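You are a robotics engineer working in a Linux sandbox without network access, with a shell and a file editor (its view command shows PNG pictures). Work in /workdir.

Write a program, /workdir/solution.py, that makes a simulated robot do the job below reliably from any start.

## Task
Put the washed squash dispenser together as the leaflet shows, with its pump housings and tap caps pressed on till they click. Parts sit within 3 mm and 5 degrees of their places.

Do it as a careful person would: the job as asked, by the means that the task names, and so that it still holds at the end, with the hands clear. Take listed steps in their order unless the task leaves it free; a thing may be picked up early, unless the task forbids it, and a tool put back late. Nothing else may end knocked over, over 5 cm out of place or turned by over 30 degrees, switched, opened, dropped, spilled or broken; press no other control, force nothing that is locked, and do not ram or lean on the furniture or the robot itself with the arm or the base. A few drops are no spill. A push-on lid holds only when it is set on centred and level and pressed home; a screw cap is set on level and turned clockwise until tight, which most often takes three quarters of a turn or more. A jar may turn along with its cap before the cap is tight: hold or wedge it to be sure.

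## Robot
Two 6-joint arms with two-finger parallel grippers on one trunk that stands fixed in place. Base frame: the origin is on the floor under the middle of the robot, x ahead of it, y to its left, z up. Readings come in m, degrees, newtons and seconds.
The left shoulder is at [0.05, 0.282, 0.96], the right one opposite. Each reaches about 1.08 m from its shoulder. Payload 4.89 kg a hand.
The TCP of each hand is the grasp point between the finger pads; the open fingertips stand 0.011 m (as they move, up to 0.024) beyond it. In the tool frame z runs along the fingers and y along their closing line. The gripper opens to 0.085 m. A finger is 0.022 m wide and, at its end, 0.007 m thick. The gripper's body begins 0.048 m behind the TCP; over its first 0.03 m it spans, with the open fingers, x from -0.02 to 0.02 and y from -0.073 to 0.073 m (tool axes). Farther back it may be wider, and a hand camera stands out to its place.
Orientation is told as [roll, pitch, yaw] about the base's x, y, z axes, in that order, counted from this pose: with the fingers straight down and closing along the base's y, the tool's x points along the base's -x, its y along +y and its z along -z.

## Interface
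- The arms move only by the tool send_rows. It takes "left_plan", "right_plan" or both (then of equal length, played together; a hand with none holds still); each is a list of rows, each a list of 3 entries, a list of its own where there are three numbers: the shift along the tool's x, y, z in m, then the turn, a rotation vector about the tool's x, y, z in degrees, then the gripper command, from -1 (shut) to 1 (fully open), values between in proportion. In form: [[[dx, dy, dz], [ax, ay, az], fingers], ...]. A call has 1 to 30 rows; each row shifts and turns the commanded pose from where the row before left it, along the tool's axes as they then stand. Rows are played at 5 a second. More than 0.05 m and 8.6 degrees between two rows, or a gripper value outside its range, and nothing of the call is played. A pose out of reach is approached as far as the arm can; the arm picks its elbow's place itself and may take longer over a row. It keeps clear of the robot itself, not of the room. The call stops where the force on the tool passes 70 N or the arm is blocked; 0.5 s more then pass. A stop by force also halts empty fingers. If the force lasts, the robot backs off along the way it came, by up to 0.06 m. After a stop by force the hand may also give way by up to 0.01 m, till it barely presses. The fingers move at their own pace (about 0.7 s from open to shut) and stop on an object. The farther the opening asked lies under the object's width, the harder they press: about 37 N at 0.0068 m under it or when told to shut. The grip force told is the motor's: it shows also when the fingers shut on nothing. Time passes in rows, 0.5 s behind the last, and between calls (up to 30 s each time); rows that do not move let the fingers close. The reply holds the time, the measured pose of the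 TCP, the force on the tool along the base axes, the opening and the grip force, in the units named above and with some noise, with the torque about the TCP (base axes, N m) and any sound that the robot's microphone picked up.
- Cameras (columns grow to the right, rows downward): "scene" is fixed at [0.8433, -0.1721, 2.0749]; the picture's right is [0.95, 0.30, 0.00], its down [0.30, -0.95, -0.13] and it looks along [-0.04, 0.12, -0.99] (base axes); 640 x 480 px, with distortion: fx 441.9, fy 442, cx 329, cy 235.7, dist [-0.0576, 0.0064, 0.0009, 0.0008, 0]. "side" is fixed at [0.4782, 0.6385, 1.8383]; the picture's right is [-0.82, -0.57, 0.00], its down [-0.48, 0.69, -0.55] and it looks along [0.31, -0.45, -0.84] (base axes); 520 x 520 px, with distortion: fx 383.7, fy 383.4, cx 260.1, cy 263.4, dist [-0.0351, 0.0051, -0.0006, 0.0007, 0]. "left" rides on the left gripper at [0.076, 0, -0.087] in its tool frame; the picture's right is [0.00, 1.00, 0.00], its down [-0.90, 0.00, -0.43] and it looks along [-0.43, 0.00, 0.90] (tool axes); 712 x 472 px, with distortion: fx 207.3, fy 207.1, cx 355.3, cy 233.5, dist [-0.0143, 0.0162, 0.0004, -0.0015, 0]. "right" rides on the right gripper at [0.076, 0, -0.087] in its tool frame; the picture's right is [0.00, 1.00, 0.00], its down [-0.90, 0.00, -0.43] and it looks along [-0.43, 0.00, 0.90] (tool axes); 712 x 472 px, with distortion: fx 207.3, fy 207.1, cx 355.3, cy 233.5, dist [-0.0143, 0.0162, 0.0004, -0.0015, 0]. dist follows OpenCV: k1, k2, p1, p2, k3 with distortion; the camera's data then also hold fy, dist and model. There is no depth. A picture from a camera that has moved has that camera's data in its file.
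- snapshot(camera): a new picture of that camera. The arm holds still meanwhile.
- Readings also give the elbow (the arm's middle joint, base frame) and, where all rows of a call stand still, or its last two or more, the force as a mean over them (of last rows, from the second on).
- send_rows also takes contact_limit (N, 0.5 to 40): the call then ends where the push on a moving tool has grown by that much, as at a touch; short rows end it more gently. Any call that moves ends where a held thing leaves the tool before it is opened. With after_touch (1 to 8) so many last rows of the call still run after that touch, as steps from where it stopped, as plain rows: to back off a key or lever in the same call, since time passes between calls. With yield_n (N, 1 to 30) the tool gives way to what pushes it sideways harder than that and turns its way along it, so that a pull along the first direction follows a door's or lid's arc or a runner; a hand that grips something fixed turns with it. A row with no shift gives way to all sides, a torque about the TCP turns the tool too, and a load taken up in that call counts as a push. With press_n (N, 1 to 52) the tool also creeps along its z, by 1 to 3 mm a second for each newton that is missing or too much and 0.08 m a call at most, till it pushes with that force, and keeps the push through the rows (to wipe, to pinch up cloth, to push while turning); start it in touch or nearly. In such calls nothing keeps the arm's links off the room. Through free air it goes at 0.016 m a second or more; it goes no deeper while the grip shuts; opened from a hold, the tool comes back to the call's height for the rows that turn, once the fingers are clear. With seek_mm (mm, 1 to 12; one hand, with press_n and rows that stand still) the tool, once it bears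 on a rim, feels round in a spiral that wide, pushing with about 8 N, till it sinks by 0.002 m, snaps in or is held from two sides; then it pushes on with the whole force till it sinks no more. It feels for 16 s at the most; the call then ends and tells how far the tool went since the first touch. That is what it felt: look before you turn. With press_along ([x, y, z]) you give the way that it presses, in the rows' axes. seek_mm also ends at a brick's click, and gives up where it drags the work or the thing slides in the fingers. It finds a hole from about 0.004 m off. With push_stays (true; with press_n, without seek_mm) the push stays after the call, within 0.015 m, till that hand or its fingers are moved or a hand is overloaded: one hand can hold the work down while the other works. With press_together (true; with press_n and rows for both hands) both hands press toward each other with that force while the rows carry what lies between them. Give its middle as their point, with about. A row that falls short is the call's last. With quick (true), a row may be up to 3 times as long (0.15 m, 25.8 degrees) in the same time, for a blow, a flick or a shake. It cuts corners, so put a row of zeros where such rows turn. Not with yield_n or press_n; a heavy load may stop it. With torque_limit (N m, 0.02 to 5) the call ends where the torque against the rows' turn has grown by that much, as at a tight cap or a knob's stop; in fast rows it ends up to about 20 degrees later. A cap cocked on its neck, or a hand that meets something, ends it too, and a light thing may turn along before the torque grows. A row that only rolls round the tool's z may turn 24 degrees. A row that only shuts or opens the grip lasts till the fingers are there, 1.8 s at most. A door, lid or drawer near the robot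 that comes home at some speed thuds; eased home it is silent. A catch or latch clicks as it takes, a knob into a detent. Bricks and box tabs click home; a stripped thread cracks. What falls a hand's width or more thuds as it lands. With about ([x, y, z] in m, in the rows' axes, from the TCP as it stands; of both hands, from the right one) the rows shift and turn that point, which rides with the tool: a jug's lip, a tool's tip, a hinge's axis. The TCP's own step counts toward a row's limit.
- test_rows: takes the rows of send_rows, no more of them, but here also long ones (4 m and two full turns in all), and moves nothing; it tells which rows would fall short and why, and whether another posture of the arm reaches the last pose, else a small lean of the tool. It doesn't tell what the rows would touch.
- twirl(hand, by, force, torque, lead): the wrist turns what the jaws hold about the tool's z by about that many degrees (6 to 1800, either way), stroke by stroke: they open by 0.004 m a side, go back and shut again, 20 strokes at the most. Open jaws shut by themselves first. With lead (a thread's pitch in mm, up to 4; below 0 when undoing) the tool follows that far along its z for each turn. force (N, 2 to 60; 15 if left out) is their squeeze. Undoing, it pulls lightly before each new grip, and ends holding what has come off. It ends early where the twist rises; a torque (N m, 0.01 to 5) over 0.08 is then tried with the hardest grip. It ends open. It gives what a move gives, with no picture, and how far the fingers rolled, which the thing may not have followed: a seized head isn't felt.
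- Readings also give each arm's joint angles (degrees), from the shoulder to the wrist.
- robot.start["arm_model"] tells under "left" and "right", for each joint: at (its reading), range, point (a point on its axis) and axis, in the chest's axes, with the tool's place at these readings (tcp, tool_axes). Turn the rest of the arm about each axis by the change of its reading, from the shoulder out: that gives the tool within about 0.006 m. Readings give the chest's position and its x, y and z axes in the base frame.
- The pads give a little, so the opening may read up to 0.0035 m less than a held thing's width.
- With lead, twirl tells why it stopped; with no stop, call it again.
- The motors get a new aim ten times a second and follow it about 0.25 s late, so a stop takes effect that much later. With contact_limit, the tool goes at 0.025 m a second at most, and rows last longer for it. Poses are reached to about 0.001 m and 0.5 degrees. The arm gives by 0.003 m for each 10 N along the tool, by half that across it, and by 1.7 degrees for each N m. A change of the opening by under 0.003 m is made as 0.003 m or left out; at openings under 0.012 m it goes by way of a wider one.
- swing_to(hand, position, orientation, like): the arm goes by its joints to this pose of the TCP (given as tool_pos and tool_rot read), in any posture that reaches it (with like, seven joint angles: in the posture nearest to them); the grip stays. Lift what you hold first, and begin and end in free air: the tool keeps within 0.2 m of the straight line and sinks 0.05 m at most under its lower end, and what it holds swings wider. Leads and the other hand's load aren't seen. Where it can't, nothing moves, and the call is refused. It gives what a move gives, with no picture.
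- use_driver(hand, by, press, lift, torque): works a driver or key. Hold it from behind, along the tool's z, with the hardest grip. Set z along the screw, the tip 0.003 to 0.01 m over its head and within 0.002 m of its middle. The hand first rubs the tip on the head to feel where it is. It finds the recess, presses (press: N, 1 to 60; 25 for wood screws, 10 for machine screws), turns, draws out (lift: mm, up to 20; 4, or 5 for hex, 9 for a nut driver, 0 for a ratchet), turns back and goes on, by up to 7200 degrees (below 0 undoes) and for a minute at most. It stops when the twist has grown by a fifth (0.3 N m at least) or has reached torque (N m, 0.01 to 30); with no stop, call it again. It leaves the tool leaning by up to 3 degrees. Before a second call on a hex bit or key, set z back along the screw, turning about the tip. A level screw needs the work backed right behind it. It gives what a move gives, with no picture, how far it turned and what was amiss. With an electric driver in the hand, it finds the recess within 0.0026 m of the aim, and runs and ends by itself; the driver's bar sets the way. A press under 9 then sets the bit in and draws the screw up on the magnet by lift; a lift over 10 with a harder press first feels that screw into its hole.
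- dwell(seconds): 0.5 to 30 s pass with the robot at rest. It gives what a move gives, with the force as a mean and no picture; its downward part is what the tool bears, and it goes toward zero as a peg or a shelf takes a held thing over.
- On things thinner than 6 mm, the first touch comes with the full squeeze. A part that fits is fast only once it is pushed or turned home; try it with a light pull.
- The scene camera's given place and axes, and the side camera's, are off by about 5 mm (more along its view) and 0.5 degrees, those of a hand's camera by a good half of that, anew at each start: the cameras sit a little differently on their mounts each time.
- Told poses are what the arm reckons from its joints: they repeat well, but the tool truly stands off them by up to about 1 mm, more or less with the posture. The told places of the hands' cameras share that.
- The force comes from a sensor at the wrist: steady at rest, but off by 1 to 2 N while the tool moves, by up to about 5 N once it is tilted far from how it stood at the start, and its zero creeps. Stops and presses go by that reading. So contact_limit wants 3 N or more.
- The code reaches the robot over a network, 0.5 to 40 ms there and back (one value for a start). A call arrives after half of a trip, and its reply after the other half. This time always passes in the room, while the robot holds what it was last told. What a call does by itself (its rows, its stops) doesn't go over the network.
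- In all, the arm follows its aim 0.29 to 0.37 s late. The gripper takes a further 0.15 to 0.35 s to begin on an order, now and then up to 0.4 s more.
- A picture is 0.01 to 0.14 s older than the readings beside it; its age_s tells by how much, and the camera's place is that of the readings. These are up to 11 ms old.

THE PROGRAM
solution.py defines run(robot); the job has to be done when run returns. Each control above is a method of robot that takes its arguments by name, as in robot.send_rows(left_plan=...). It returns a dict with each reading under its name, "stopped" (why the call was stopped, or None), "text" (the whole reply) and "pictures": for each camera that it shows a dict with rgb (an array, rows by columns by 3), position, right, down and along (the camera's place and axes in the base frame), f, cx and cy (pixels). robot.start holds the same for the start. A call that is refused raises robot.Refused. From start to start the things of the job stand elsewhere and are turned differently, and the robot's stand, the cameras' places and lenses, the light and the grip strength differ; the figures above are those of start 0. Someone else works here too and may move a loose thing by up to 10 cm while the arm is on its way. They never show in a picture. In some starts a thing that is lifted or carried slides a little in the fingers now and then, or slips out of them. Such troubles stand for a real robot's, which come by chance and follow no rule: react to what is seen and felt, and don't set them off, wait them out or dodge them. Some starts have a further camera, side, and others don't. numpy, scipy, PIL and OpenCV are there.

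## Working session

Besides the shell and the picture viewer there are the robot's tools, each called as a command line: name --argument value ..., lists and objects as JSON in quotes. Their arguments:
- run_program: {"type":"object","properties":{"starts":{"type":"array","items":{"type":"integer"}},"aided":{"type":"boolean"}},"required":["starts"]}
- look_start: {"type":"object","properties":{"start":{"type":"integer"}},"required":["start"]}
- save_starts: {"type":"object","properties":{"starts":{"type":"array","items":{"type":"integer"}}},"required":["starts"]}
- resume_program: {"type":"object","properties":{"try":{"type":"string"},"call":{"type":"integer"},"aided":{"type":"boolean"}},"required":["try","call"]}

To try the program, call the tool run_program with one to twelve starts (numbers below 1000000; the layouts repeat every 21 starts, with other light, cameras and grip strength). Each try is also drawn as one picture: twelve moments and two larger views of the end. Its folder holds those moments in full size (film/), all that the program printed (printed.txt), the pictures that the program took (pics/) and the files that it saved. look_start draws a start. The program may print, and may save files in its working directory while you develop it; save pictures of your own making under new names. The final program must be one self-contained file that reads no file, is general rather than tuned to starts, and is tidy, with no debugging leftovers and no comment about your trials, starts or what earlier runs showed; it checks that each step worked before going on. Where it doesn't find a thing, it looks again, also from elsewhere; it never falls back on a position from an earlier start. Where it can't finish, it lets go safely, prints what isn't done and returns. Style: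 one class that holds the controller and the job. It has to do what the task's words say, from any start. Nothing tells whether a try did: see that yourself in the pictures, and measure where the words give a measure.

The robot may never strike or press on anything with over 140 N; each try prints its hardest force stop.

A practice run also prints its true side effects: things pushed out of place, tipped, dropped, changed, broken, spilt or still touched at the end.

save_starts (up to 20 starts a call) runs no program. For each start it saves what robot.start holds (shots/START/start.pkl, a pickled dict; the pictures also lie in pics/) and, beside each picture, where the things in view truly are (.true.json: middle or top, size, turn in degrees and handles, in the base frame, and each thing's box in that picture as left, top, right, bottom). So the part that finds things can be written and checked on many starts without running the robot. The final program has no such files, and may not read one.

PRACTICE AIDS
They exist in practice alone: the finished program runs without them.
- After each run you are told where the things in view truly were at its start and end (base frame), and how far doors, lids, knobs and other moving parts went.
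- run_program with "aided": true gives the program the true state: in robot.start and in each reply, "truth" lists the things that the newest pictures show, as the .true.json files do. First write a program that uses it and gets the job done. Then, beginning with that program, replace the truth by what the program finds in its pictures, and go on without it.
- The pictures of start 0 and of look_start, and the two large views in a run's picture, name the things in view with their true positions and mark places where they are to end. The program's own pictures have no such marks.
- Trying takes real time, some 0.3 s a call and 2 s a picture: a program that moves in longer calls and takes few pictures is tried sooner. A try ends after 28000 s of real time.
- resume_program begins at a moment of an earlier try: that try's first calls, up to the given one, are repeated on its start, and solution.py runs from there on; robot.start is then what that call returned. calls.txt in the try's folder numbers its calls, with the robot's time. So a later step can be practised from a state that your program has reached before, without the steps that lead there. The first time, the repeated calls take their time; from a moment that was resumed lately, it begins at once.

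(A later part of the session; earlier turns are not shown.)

```bash
cd /workdir && cat dev/off.py dev/why.py dev/v.py dev/resume.py; sed -n 1,200p src/b_outlines.py | head -190
```

```text
import sys,pickle,glob,time
sys.path.insert(0,'/workdir/dev')
import sol
from sol import *
from mont import mont
np.set_printoptions(precision=1,suppress=True,linewidth=200)
def load(run): return pickle.load(open((glob.glob(f"/workdir/runs/{run}/log.pkl") or glob.glob(f"/workdir/runs/{run}*/log.pkl"))[0],"rb"))
def view(k,mask=True):
    p=dict(k['pic']); p['rgb']=cv2.imdecode(p['rgb'],1)
    v=make_view(p,k['tool']@k['mount'])
    if mask:
        for b in hand_blocks(k['gap']): cover(v,apply(k['tool'],b),1)
    return v
def show(pose): return f"{pose[:3,3]/MM} {Rotation.from_matrix(pose[:3,:3]).as_euler('xyz',degrees=True)}"
def blank(base):
    j=Assembler.__new__(Assembler); j.base=Record(kind=BASE,pose=base.copy()); j.parts=[]; j.load=None; j.surveys=0; j.hand='left'; j.grasps_failed=[]
    return j
def draw(v,edges,pose,s=3,box=None,gamma=0.7):
    pts=[project(v,apply(pose,e[0]*MM)) for e in edges(apply(inverse(pose),v.pose[:3,3])/MM) if len(e[0])]
    P=np.vstack(pts)
    x0,y0=np.maximum(P.min(0)-15,0).astype(int); x1,y1=np.minimum(P.max(0)+15,v.rgb.shape[1::-1]).astype(int)
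    if box: x0,y0,x1,y1=box
    im=cv2.resize(v.rgb[y0:y1,x0:x1,::-1],None,fx=s,fy=s,interpolation=cv2.INTER_CUBIC)
    im=(255*(im/255.)**gamma).astype(np.uint8)
    fr=sample(v.free,P,cv2.INTER_NEAREST)
    for p,f in zip(P,fr): cv2.circle(im,(int((p[0]-x0+.5)*s),int((p[1]-y0+.5)*s)),1,(0,255,0) if f else (255,0,255),-1)
    return im
def surveys(pattern):
    for d in sorted(glob.glob(f'/workdir/runs/{pattern}/log.pkl')):
        log=pickle.load(open(d,'rb')); group=[]
        for i,k in enumerate(log+[dict(tag='')]):
            if 'survey' in k['tag'] and len(group)<8: group.append(i)
            elif group:
                yield d.split('/')[-2],log,group; group=[i] if 'survey' in k['tag'] else []
KINDS={s.name:s for s in SEARCH_ORDER}
def logs(pattern):
    for d in sorted(glob.glob(f'/workdir/runs/{pattern}/log.pkl')): yield d.split('/')[-2],pickle.load(open(d,'rb'))
def sit_views(pattern):
    for run,log in logs(pattern):
        last=None
        for i,k in enumerate(log):
            if k['load']: last=k
            if 'sits' in k['tag'] and i+1<len(log) and 'sits' in log[i+1]['tag'] and not k.get('done'):
                log[i+1]['done']=1; name=last['load'][0]; mid=(k['tool'][:3,3]+log[i+1]['tool'][:3,3])/2
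                pose=min([p for n,p,s in k['parts'] if s and n==name],key=lambda p:np.hypot(*(p-last['tool']@last['load'][1])[:2,3]))
                t=[t for t in k['truth'] or [] if t['name']==name]
                t=min(t,key=lambda t:np.hypot(*(t['centre'][:2]-pose[:2,3]))) if t else None
                if t and np.hypot(*(t['centre'][:2]-pose[:2,3]))>0.06: t=None
                yield run,i,KINDS[name],pose,[view(k),view(log[i+1])],t
def sheet(ims,n,size=300):
    out=[]
    for im in ims:
        s=size/max(im.shape[:2]); im=cv2.resize(im,None,fx=s,fy=s,interpolation=cv2.INTER_AREA); c=np.zeros((size,size,3),np.uint8); c[:im.shape[0],:im.shape[1]]=im[:size,:size]; out.append(c)
    out+=[out[0]*0]*(-len(out)%n)
    cv2.imwrite('/tmp/m.png',np.vstack([np.hstack(out[i:i+n]) for i in range(0,len(out),n)]))
def hand_views(pattern):
    """run, index, kind, grasp, view, pose as gripped (first estimate), truth, number of the look since the grip"""
    for run,log in logs(pattern):
        n=0
        for i,k in enumerate(log):
            if not k['load']: continue
            name,held=k['load']; sort=KINDS[name]
            if 'take' in k['tag'].split('/'): n,held0=0,held
            else: n+=1
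            g=min(sort.grasps,key=lambda g:apart(g.tool,inverse(held0))+angle_between(g.tool,inverse(held0))/1000)
            pose=k['tool']@held0; mid=apply(pose,[-0.045*(sort is BOWL),0,0])
            t=[t for t in k['truth'] or [] if t['name']==name and np.linalg.norm(np.array(t['centre'])-mid)<0.08]
            yield run,i,sort,g,view(k),pose,(t[0] if t else None),n
def job_at(log,i):
    """an Assembler with the state logged at look i (no robot)"""
    k=log[i]; j=blank(k['base']); j.hand=k['hand']; j.base.seat=None; j.clicked=False; j.surveys=1
    j.parts=[Record(kind=KINDS[n],pose=p,seat=None) for n,p,s in k['parts']]
    for sort in dict.fromkeys(id(s) for s in LEAFLET_ORDER):
        for part,(_,_,seated) in zip(j.parts,k['parts']):
            if seated and id(part.kind)==sort: part.seat=min(j.free_seats(part.kind),key=lambda seat:apart(seat.parent.pose@seat.place,part.pose))
    j.reply={}
    for h in SIDE:
        tool=k['tool'] if h==j.hand else frame([0.42,0.3*SIDE[h],1.02],FINGERS_DOWN)
        j.reply.update({h+'_tool_pos':tool[:3,3],h+'_tool_rot':Rotation.from_matrix(tool[:3,:3]@FINGERS_DOWN).as_euler('xyz',degrees=True),h+'_finger_gap':k['gap']})
    j.fingers=k['gap']; j.aim=k['tool']
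    if k['load']:
        sort=KINDS[k['load'][0]]; held=k['load'][1]
        g=min(sort.grasps,key=lambda g:apart(g.tool,inverse(held))+angle_between(g.tool,inverse(held))/1000)
        j.load=Record(part=[p for p in j.parts if p.kind is sort and not p.seat][0],grasp=g,held=held); j.fingers=0
    return j
import sys; sys.path.insert(0,'/workdir/dev')
from off import *
def names(j): return ['trunk','arm']+['room%d'%i for i in range(len(ROOM))]+['base%d'%i for i in range(4)]+[p.kind.name for p in j.parts if not (j.load and p is j.load.part) for s in p.kind.solids]
def tight(j,postures,gap,n=3,target=None):
    c=j.clearances(j.hand,np.array(postures),gap,target); r=c.min(0); N=names(j)
    return [(N[i],round(float(r[i])*1000),int(c[:,i].argmin())) for i in np.argsort(r)[:n]]
def why(j,goal):
    a,b=posture_for(j.hand,j.tool()),posture_for(j.hand,goal)
    print(np.round(a,2).tolist(),np.round(b,2).tolist(),tight(j,[a],j.fingers),tight(j,[b],j.fingers))
    try: print('route',len(j.route(a,b)))
    except RuntimeError as e: print(e)
    for k,vias in enumerate(routes(a,b)):
        if k%36 in (0,12,35): p=through(j.hand,[a,*vias,b],0.04); print(k,len(p),tight(j,p,j.fingers))
import sys; sys.path.insert(0,'/workdir/dev')
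from off import *
log=load(sys.argv[1])
ims=[]
for i in map(int,sys.argv[3:]):
    v=view(log[i]); im=(255*(v.rgb[:,:,::-1]/255.)**0.7).astype(np.uint8).copy()
    cv2.putText(im,str(i),(5,20),0,0.7,(0,255,255),2); ims.append(im)
n=int(sys.argv[2]); ims+= [ims[0]*0]*(-len(ims)%n)
cv2.imwrite('/tmp/m.png',np.vstack([np.hstack(ims[i:i+n]) for i in range(0,len(ims),n)]))
"""resume.py RUN LOOK [codefile]: builds solution.py that starts with the state logged at that look; prints the call to resume at."""
import sys,pickle,base64,subprocess,glob,os
run,i=sys.argv[1],int(sys.argv[2])
d=[p for p in glob.glob(f'/workdir/runs/{run}*') if os.path.basename(p)==run] or glob.glob(f'/workdir/runs/{run}*')
log=pickle.load(open(d[0]+'/log.pkl','rb')); k=log[i]
state=dict(mounts={**k.get('mounts',{}),**{e['hand']:e['mount'] for e in log}},hand=k['hand'],base=k['base'],parts=k['parts'],load=k['load'],call=k['call']-1)
subprocess.run('/workdir/build.sh',check=True)
code=open(sys.argv[3]).read() if len(sys.argv)>3 else ''
open('/workdir/solution.py','a').write(f"\nimport base64\nSTATE = pickle.loads(base64.b64decode({base64.b64encode(pickle.dumps(state))!r}))\n"+code)
print(os.path.basename(d[0]),'call',k['call']-1,k['tag'],k['load'] and k['load'][0])


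# ---------------------------------------------------------------- outlines (mm, in the part's frame)
# An edge is (points, tangents, outward directions, channel); eye is the camera's place.

HUBS = (63, -63)
TAP = (-128, 0)
BOWL_MIDDLE = (-21, 0)


def ring(radius, z, colour, inward=False, at=(0, 0), keep=None):
    angle = np.linspace(0, 2 * np.pi, int(np.clip(2.5 * radius, 20, 64)), endpoint=False)
    out = np.c_[np.cos(angle), np.sin(angle), 0 * angle]
    points = np.array([*at, z]) + radius * out
    chosen = np.ones(len(out), bool) if keep is None else keep(points, -out if inward else out)
    return points[chosen], np.cross(UP, out)[chosen], (-out if inward else out)[chosen], colour


def stroke(a, b, out, colour, count=16):
    a, b = np.array(a, float), np.array(b, float)
    along = np.linspace(0.08, 0.92, count)[:, None]
    return (a + (b - a) * along, np.tile((b - a) / np.linalg.norm(b - a), (count, 1)),
            np.tile(np.array(out, float), (count, 1)), colour)


def facing(eye, wanted=True):
    return lambda points, out: (((eye - points) * out).sum(1) > 0) == wanted


def flanks(eye, radius, low, high, colour, at=(0, 0)):
    """The two straight sides of a cylinder's silhouette."""
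    away = eye[:2] - at
    if np.linalg.norm(away) * (high - low) < 4 * np.linalg.norm(eye - [*at, high]) or np.linalg.norm(away) < 1.5 * radius:
        return []
    edges = []
    for side in (-1, 1):
        angle = np.arctan2(away[1], away[0]) + side * np.arccos(radius / np.linalg.norm(away))
        out = np.array([np.cos(angle), np.sin(angle), 0])
        foot = np.array([*at, 0]) + radius * out
        edges.append(stroke(foot + low * UP, foot + high * UP, out, colour, 6))
    return edges


def drum(eye, radius, low, high, colour):
    return [ring(radius, high, colour, keep=facing(eye, eye[2] < high)),
            ring(radius, low, colour, keep=facing(eye, eye[2] > low))] + flanks(eye, radius, low, high, colour)


def slab(eye, half_x, half_y, low, high, colour, centre=0.0):
    edges = []
    for out, along in (((1, 0), (0, 1)), ((-1, 0), (0, 1)), ((0, 1), (1, 0)), ((0, -1), (1, 0))):
        middle = np.array(out) * (half_x, half_y) + (centre, 0)
        reach = np.array(along) * (half_x, half_y)
        z = low if (eye[:2] - middle) @ out > 0 else high
        edges.append(stroke([*(middle - reach), z], [*(middle + reach), z], [*out, 0], colour,
                            int(8 + reach.sum() / 4)))
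    return edges


def offset(edges, eye, shift):
    return [(points + shift, *rest) for points, *rest in edges(eye - shift)]


def drums(*sections):
    return lambda eye: [edge for section in sections for edge in drum(eye, *section)]


def seal_edges(eye):
    return drum(eye, 29, 0.5, 9.3, "red") + [ring(23.1, 9, "red", True, keep=facing(eye, False)),
                                             ring(23.1, 0.5, "red", True, keep=facing(eye))]


def seated_seal_edges(eye):
    edges = []
    for points, tangents, outs, colour in drum(eye, 29.2, 0.5, 9.3, "red"):
        at_hub_top = points + (eye - points) * (30 - points[:, 2:]) / (eye[2] - points[:, 2:])
        clear = np.hypot(*at_hub_top[:, :2].T) > 24
        edges.append((points[clear], tangents[clear], outs[clear], colour))
    return edges


def bush_edges(eye):
    return [ring(5.95, 14, "white"), ring(3.2, 14, "white", True)]


def shaded_bush_edges(eye):
    return [ring(6, 14, "any"), ring(3.6, 0, "any", True)]


def seated_bush_edges(eye):
    return [ring(5.95, 14, "any"), ring(3.8, 14, "white", True)]


def impeller_edges(eye):
    return drum(eye, 17.9, 0, 6.5, "dark")


def housing_edges(eye):
    return drum(eye, 25.3, 0.3, 27.3, "blue") + [ring(6.3, 40, "blue", True)]


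def tube_edges(eye):
    return [ring(6, 64, "white"), ring(3.8, 64, "white", True)] + flanks(eye, 6, 20, 60, "white")


def piston_edges(eye):
    return ([ring(5.9, 44, "white", keep=facing(eye, False)), ring(6.8, 0.5, "red", keep=facing(eye))]
            + flanks(eye, 6, 24, 44, "white") + flanks(eye, 6.8, 0, 22, "red"))


def cap_edges(eye):
    return drum(eye, 16.8, 0, 24, "dark") + drum(eye, 9.7, 24, 30, "red")


def pan_edges(eye):
    return slab(eye, 28, 105, 0.5, 21.7, "dark")


def grid_edges(eye):
    return slab(eye, 23.5, 100.5, 0, 17, "steel")


def lid_edges(eye):
    return slab(eye, 71.7, 58.7, 7.7, 10, "dark")


def tap_edges(eye):
    return [ring(12.3, 44, "white", at=TAP), ring(7.5, 44, "white", True, at=TAP)]


def filled_tap_edges(eye):
    return [ring(12.3, 44, "white", at=TAP)] + flanks(eye, 12.3, 24, 44, "white", TAP)


def rim_edges(eye):
    return slab(eye, 70.2, 56.7, 134.7, 134.7, "white", BOWL_MIDDLE[0])


def bowl_edges(eye):
    return [ring(35, 9.7, "light", keep=facing(eye, False)), ring(29.6, 9.7, "light", True)] + tap_edges(eye) + rim_edges(eye)


def base_edges(eye, housings=()):
    """housings: the sides (y) of the hubs that a housing hides."""
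    edges = []
    for y in HUBS:
        edges += offset(housing_edges, eye, [0, y, 159.5]) if y in housings else [ring(21.8, 163, "light", at=(0, y))]
    if eye[0] < 50:
        edges.append(stroke([55.4, -115, 133.5], [55.4, 115, 133.5], [1, 0, 0], "dark", 30))
    z = 0 if eye[0] < -171 else 10
    if eye[0] < -80:
        edges.append(stroke([-171.4, -128, z], [-171.4, 128, z], [-1, 0, 0], "dark", 30))
    for side in (-1, 1):
        if side * eye[1] < 120:
            edges.append(stroke([-85, side * 129, 139], [45, side * 129, 139], [0, side, 0], "dark", 20))
        if eye[0] < -100:
            z = 0 if side * eye[1] > 130 else 10
            edges.append(stroke([-171, side * 130.4, z], [-105, side * 130.4, z], [0, side, 0], "dark", 10))
    return edges


# Straight edges of one open finger and the palm: two ends, the outward direction and the number of samples.
GRIPPER_LINES = [
    ((12.09, -71.54, -59.43), (12.11, -73.58, -43.15), (0.7, -0.7, -0.1), 16),
    ((-11.56, -59.94, -55.39), (-11.58, -61.69, -41.83), (-0.5, 0.8, 0.1), 12),
    ((17.04, -39.35, -54.9), (16.9, -30.83, -64.94), (0.2, -0.7, -0.6), 12),
    ((16.66, -30.55, -46.85), (16.7, -21.04, -57.95), (0.0, 0.8, 0.7), 12),
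    ((-9.12, -41.9, 3.91), (-9.94, -42.29, -25.84), (-0.4, 0.9, 0.0), 12),
    ((7.1, -42.06, 10.6), (-6.6, -42.23, 10.95), (0.0, 0.9, 0.4), 6),
    ((11.85, -47.55, 7.58), (10.74, -42.38, 8.99), (0.8, 0.0, 0.6), 5),
    ((7.38, -55.86, -10.14), (7.2, -56.02, -21.95), (0.6, -0.8, 0.0), 6),
    ((7.48, -66.29, -32.35), (6.66, -61.72, -29.75), (0.7, -0.2, 0.7), 6),
    ((10.01, -14.39, -47.32), (9.82, -8.0, -47.19), (0.5, 0.0, 0.9), 6),
    ((9.91, -6.28, -47.7), (9.72, -1.28, -48.94), (0.4, 0.2, 0.9), 5),
]


def gripper_edges(eye):
    return [stroke(*(np.array(line[:3]) * [1, side, 1]), "dark", line[3]) for line in GRIPPER_LINES for side in (-1, 1)]
```

```bash
cd /workdir && echo "--- s7 lid"; sed -n '/#5[0-9][0-9].*bowl lid/,$p' runs/026_start7/notes.txt | grep -v "find " | cut -c1-170 | head -75
```

```text
--- s7 lid
== #597 t=1053 bowl lid left cost 1.9 lean 40 w60 from [963.9 447.4 776. ] roll -109 to [ 880.    70.6 1039.6] roll -95  0.1s
   look 125 
   fit approach 1.00/76 d [ 0.4 -0. -0.2] [ 0. 0. -0.1]
== #600 t=1064 bowl lid left cost 1.3 lean 40 w60 from [964.3 447.6 775.8] roll -109 to [ 880.    70.6 1039.6] roll -95  0.0s
   grip 60.2 42.1N
   look 126 truth-est [0. 0. 1.] tilt 0 yaw 0
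   fit measure_load 1.00/50 d [-0. 0.1 -0. ] [-0.1 0.1 0.2]
   look 127 truth-est [ 1.  1. -8.] tilt 1 yaw -1
   fit measure_load 0.46/22 d [-0. -3.5 -0.1] [-0.4 0. -0.3]
   look 128 truth-est [ 0.  1. -8.] tilt 0 yaw -1
   fit measure_load 0.52/25 d [-0. -3.4 -0.1] [-0.4 0. -0.2]
   fit line_up 0.95/59 d [ 0. -1.9 -0.1] [ 0. -0. -0.2]
   lower #616 touch [ 0.2 -0.4  7.9] F [-0.3 -0.1  2.8]
   press feel_in False 1 steps [ 0.1 -0.1  7.8] F [-0.8 -0.1  6.6]
   lower #620 touch [-0.6  0.5  7.9] F [-0.7 -0.2  0.7]
   press feel_in False 2 steps [-1.1  0.6  7.8] F [-1.4  0.8  7.3]
   lower #626 touch [0.7 0.1 7.9] F [0.8 0.5 1.4]
   press feel_in False 1 steps [0.7 0.  7.8] F [-0.3  0.5  5.5]
   lower #630 touch [-0.  -0.1  7.8] F [-0.1  0.5  0.9]
   press feel_in False 1 steps [ 0.  -0.1  7.7] F [-0.2  1.2  7. ]
   lower #634 touch [ 0.3 -1.3  7.7] F [-0.9  1.   2.9]
   press feel_in False 1 steps [ 0.3 -1.2  7.7] F [-0.1  0.1  5.9]
   lower #639 touch [0.7 0.6 7.9] F [-0.1 -1.   0.7]
   press feel_in False 1 steps [0.7 0.6 7.9] F [-1.1 -0.1  5.5]
   lower #643 touch [-0.3 -0.4  7.7] F [0.6 0.1 1.4]
   press feel_in False 1 steps [-0.  -0.4  7.7] F [-0.7 -0.4  5.1]
   lower #647 touch [-1.3 -0.3 11.9] F [-0.8  0.6 -1.2]
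   press feel_in False 2 steps [-1.5 -0.1 11.9] F [3.  0.  3.6]
   lower #652 touch [0.3 0.1 7.7] F [-0.1  0.3  1.7]
   press feel_in False 1 steps [0.3 0.2 7.7] F [0.2 0.  3.4]
   lower #657 touch [-0.8  0.8  7.8] F [ 1.1 -0.7  2. ]
   press feel_in False 1 steps [-0.6  0.8  7.8] F [-0.9 -1.   3.8]
   lower #661 touch [-0.1  0.4  8.7] F [-0.4 -0.2  2.2]
   press feel_in False 1 steps [0.1 0.4 8.5] F [ 1.  -1.   4.5]
   lower #666 touch [ 0.9 -0.8  7.8] F [-0.5  0.4  1.3]
   press feel_in False 1 steps [ 0.7 -0.7  7.8] F [ 0.2 -0.4  5. ]
   look 129 truth-est [ 1.  1. -9.] tilt 1 yaw -1
   fit measure_load 0.44/21 d [ 0. -3.2 -0.2] [-0.5 -0.1 -0.5]
   look 130 truth-est [ 0.  1. -8.] tilt 0 yaw -1
   fit measure_load 0.54/26 d [ 0. -3.4 -0.1] [-0.4 -0. -0.4]
   fit line_up 0.92/56 d [-1.1 0.2 -0.3] [-0. -0. -0.]
   lower #681 touch [ 0.1 -0.8  8.1] F [1.3 0.3 2. ]
   press feel_in False 1 steps [-0.1 -0.8  7.9] F [ 1.9 -0.1  4.2]
   lower #685 touch [0.  0.3 8. ] F [1.4 0.3 1.9]
   press feel_in False 1 steps [0.3 0.4 7.8] F [-0.7 -0.6  4.7]
   lower #689 touch [0.2 0.  8.2] F [ 0.6 -0.3  1.7]
   press feel_in False 1 steps [0.2 0.  8. ] F [ 1.3 -0.8  4.5]
   lower #693 touch [-0.6  0.   8. ] F [ 0.6 -0.2  1.3]
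   press feel_in False 1 steps [-1.3 -0.1  8.4] F [ 1.1 -1.2  4. ]
   lower #698 touch [ 0.2 -0.4  8.7] F [-0.5  0.4  1.8]
   press feel_in False 1 steps [-0.  -0.3  8.5] F [ 0.9 -0.1  3.9]
   lower #703 touch [-0.   0.4  8.1] F [ 1.  -0.9  1.5]
   press feel_in False 1 steps [-0.  -0.1  8.1] F [ 1.3 -0.5  4.4]
   lower #708 touch [ 1.  -0.1  8. ] F [0.8 0.  1.3]
   press feel_in False 1 steps [1.2 0.  8. ] F [0.1 0.  5.4]
   lower #713 touch [ 0.2 -0.9  7.9] F [-0.1 -0.3  1.6]
   press feel_in False 1 steps [ 0.1 -0.7  7.9] F [ 0.2 -0.3  3.1]
   lower #718 touch [ 0.1 -0.2  8.3] F [1.1 0.3 2.1]
   press feel_in False 1 steps [ 0.4 -0.1  8.1] F [ 0.1 -1.   3.9]
   lower #723 touch [-0.5 -0.1  8.2] F [-0.8 -0.2  1.2]
   press feel_in False 2 steps [-1.   0.   8.4] F [ 0.6 -1.1  6.4]
   lower #729 touch [0.1 0.3 8.2] F [ 0.4 -0.5  2. ]
   press feel_in False 1 steps [0.5 0.7 8.2] F [-1.  -1.5  3.8]
   lower #734 touch [-0.3 -0.5  8.2] F [-0.1 -0.4  0.7]
   press feel_in False 2 steps [-0.4 -0.6  8.3] F [ 2.1 -0.8  7. ]
PRINT trying again: the bowl lid doesn't go in
   lower #744 touch  F [0.6 0.4 1.2]
== #765 t=1318 bowl lid left cost 1.9 lean 40 w60 from [888.5 496.3 776. ] roll -95 to [ 878.5   69.6 1039.1] roll -95  0.0s
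   look 139 
   fit approach 1.00/75 d [-0.6 -0.3 -0.2] [ 0. -0. -0.1]
== #768 t=1330 bowl lid left cost 1.4 lean 40 w60 from [888.1 495.7 775.8] roll -95 to [ 878.5   69.6 1039.1] roll -95  0.0s
   grip 60.2 41.6N
   TEXT #772 ['stopped in row 6 (left hand): the held thing left the tool; the commanded pose is now the measured one']
PRINT trying again: the bowl lid slipped out of the fingers
== #792 t=1377 bowl lid right cost 2.0 lean 40 w60 from [ 886.2 -427.   775.7] roll 155 to [ 879.6  -70.5 1039.3] roll 95  0.0s
```

```bash
cd /workdir && echo "--- s15 lid"; sed -n '/==.*bowl lid/,$p' runs/026_start15/notes.txt | grep -v "find " | cut -c1-170 | head -70
```

```text
--- s15 lid
== #564 t=980 bowl lid left cost 3.3 lean 40 w14 from [969.8 416.3 780.4] roll -85 to [ 868.7  -63.9 1043. ] roll 159  0.1s
   look 116 
   fit approach 0.99/68 d [-0.2 1.6 0.2] [0. 0. 0.]
== #567 t=992 bowl lid left cost 2.7 lean 40 w14 from [968.3 415.7 780.6] roll -85 to [ 868.7  -63.9 1043. ] roll 159  0.0s
   grip 13.9 43.9N
   look 117 truth-est [0. 2. 1.] tilt 0 yaw -1
   fit measure_load 1.00/52 d [-0.2 0. -0.1] [0.1 0.2 0. ]
   look 118 truth-est [-1.  0. -0.] tilt 0 yaw 0
   fit measure_load 0.98/51 d [ 0.1 0. -0.2] [ 0.1 0. -0.1]
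   look 119 truth-est [-2.  0.  0.] tilt 0 yaw -0
   fit measure_load 1.00/52 d [-0. -0. -0.1] [-0. -0.1 -0. ]
   fit line_up 0.90/112 d [ 4.1 1.2 -0. ] [-0. 0. 0.3]
   lower #582 touch [-0.5  0.6  0.6] F [ 0.7 -0.2  0.9]
   look 120 
   look 121  |0.99 [-0.3 0.9 0.4] [ 0.1 -0. -0. ] |0.99 [-0.3 0.9 0.5] [ 0.1 0. -0. ] |0.36 [ 1.5 2.2 13. ] [ 0.1 -0. 0.1]
   placed bowl lid True truth-est [-1.  1.  1.] tilt 0 yaw -0
== #589 t=1035 bowl lid right cost 3.7 lean 40 w14 from [1040.7 -426.9  778.6] roll 145 to [ 869.2   62.3 1043. ] roll -159  0.0s
   look 122 
   fit approach 0.99/69 d [ 0.5 -0.2 0.5] [ 0. -0. 0.2]
== #592 t=1047 bowl lid right cost 3.0 lean 40 w14 from [1041.2 -426.9  779. ] roll 145 to [ 869.2   62.3 1043. ] roll -159  0.0s
   grip 13.9 43.3N
   look 123 truth-est [-1. -0.  2.] tilt 0 yaw -0
   fit measure_load 1.00/52 d [-0.2 0. 0.1] [ 0.1 0.1 -0. ]
   look 124 truth-est [ 2.  0. -5.] tilt 5 yaw -0
   fit measure_load 0.31/16 d [ 0.1 -0. -0.1] [-0. -0.3 0.8]
   look 125 truth-est [ 2.  0. -5.] tilt 5 yaw 0
   fit measure_load 0.40/21 d [ 0.2 -0. 0.1] [-0.1 -1. -0.1]
   fit line_up 0.63/76 d [ 2.7 1.7 -0.5] [-0. 0. 0.1]
   lower #609 touch [-1.3  0.   5.7] F [-0.3  0.1  0.8]
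   press feel_in False 1 steps [-1.5 -0.   5.5] F [ 1.  -0.1  3.1]
   lower #614 touch [ 0.  -1.1  5.7] F [-0.2 -0.3  1.2]
   press feel_in False 1 steps [-0.5 -0.9  5.5] F [0.6 0.3 3.4]
   lower #619 touch [-0.4  0.2  5.5] F [-0.4  0.2  2.4]
   press feel_in False 1 steps [-0.6  0.1  5.3] F [0.4 0.1 4.2]
   lower #624 touch [-0.1 -0.5  5.5] F [-0.2  0.5  1.8]
   press feel_in False 1 steps [0.  0.2 5.2] F [ 0.3 -0.6  3.7]
   lower #629 touch [-1.2 -0.5  5.9] F [-1.2 -0.2  1.9]
   press feel_in False 1 steps [-1.3 -0.6  5.7] F [0.2 0.1 3.6]
   lower #634 touch [-0.1 -1.1  5.5] F [-0.3  0.6  1. ]
   press feel_in False 1 steps [-0.3 -1.2  5.4] F [0.4 0.6 3.4]
   lower #638 touch [-0.4  0.6  6. ] F [-0.1  0.4  1.6]
   press feel_in False 1 steps [-0.1  0.8  5.8] F [ 0.5 -2.3  4. ]
   lower #643 touch [0.4 0.2 5.8] F [-0.6  0.   1.9]
   press feel_in False 1 steps [0.2 0.1 5.6] F [0.9 0.  3.9]
   lower #648 touch [ 0.4 -1.   6.1] F [0.  0.1 2.2]
   press feel_in False 1 steps [ 0.1 -1.1  5.9] F [0.5 0.  5. ]
   lower #652 touch [-0.8  0.4  5.3] F [-0.4  0.5  1. ]
   press feel_in False 1 steps [-0.9  0.3  5.4] F [0.2 0.3 3.6]
   lower #657 touch [0.  0.5 5.8] F [-0.6  0.1  1.6]
   press feel_in False 1 steps [-0.3  0.4  5.6] F [0.7 0.8 4. ]
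   lower #662 touch [0.6 0.5 5.3] F [-0.2  0.8  2. ]
   press feel_in False 1 steps [0.4 0.4 5.1] F [1.4 0.8 4.3]
   look 126 truth-est [ 2. -0. -4.] tilt 4 yaw 0
   fit measure_load 0.27/14 d [ 0.1 -0. -0.1] [-0. -0.3 0.7]
   look 127 truth-est [ 2. -0. -4.] tilt 4 yaw -0
   fit measure_load 0.48/25 d [ 0.2 -0. 0.1] [-0.1 -1. -0.1]
   fit line_up 0.67/78 d [-0.2 0.3 -0.3] [-0. 0. 0.1]
   lower #675 touch [-0.9 -0.2  5.6] F [-0.8 -0.1  1.7]
   press feel_in False 1 steps [-1.1 -0.3  5.5] F [ 0.5 -0.4  3.8]
   lower #680 touch [0.2 0.4 5.3] F [-0.4  0.1  2.3]
   press feel_in False 1 steps [-0.1  0.3  5.2] F [0.8 0.1 3.9]
   lower #685 touch [-0.5 -1.   5.6] F [-0.6 -0.5  1.2]
   press feel_in False 1 steps [-0.7 -0.9  5.5] F [1.3 0.8 3.3]
   lower #690 touch [-0.9 -0.9  5.2] F [0.5 0.1 1.8]
   press feel_in False 1 steps [-0.9 -0.4  5.1] F [ 1.1 -0.3  4.3]
   lower #695 touch [-0.9  0.7  5.1] F [-0.1 -0.7  1.3]
   press feel_in False 1 steps [-0.7  0.8  5. ] F [ 0.6 -2.8  3.1]
   lower #700 touch [-0.  -0.2  5. ] F [0.3 0.8 1.8]
   press feel_in True 1 steps [-0.1 -0.2  4.9] F [0.7 0.6 3. ]
   press press_home False 3 steps [-0.2 -0.1  4.3] F [-1.9 -0.2 11.1]
```

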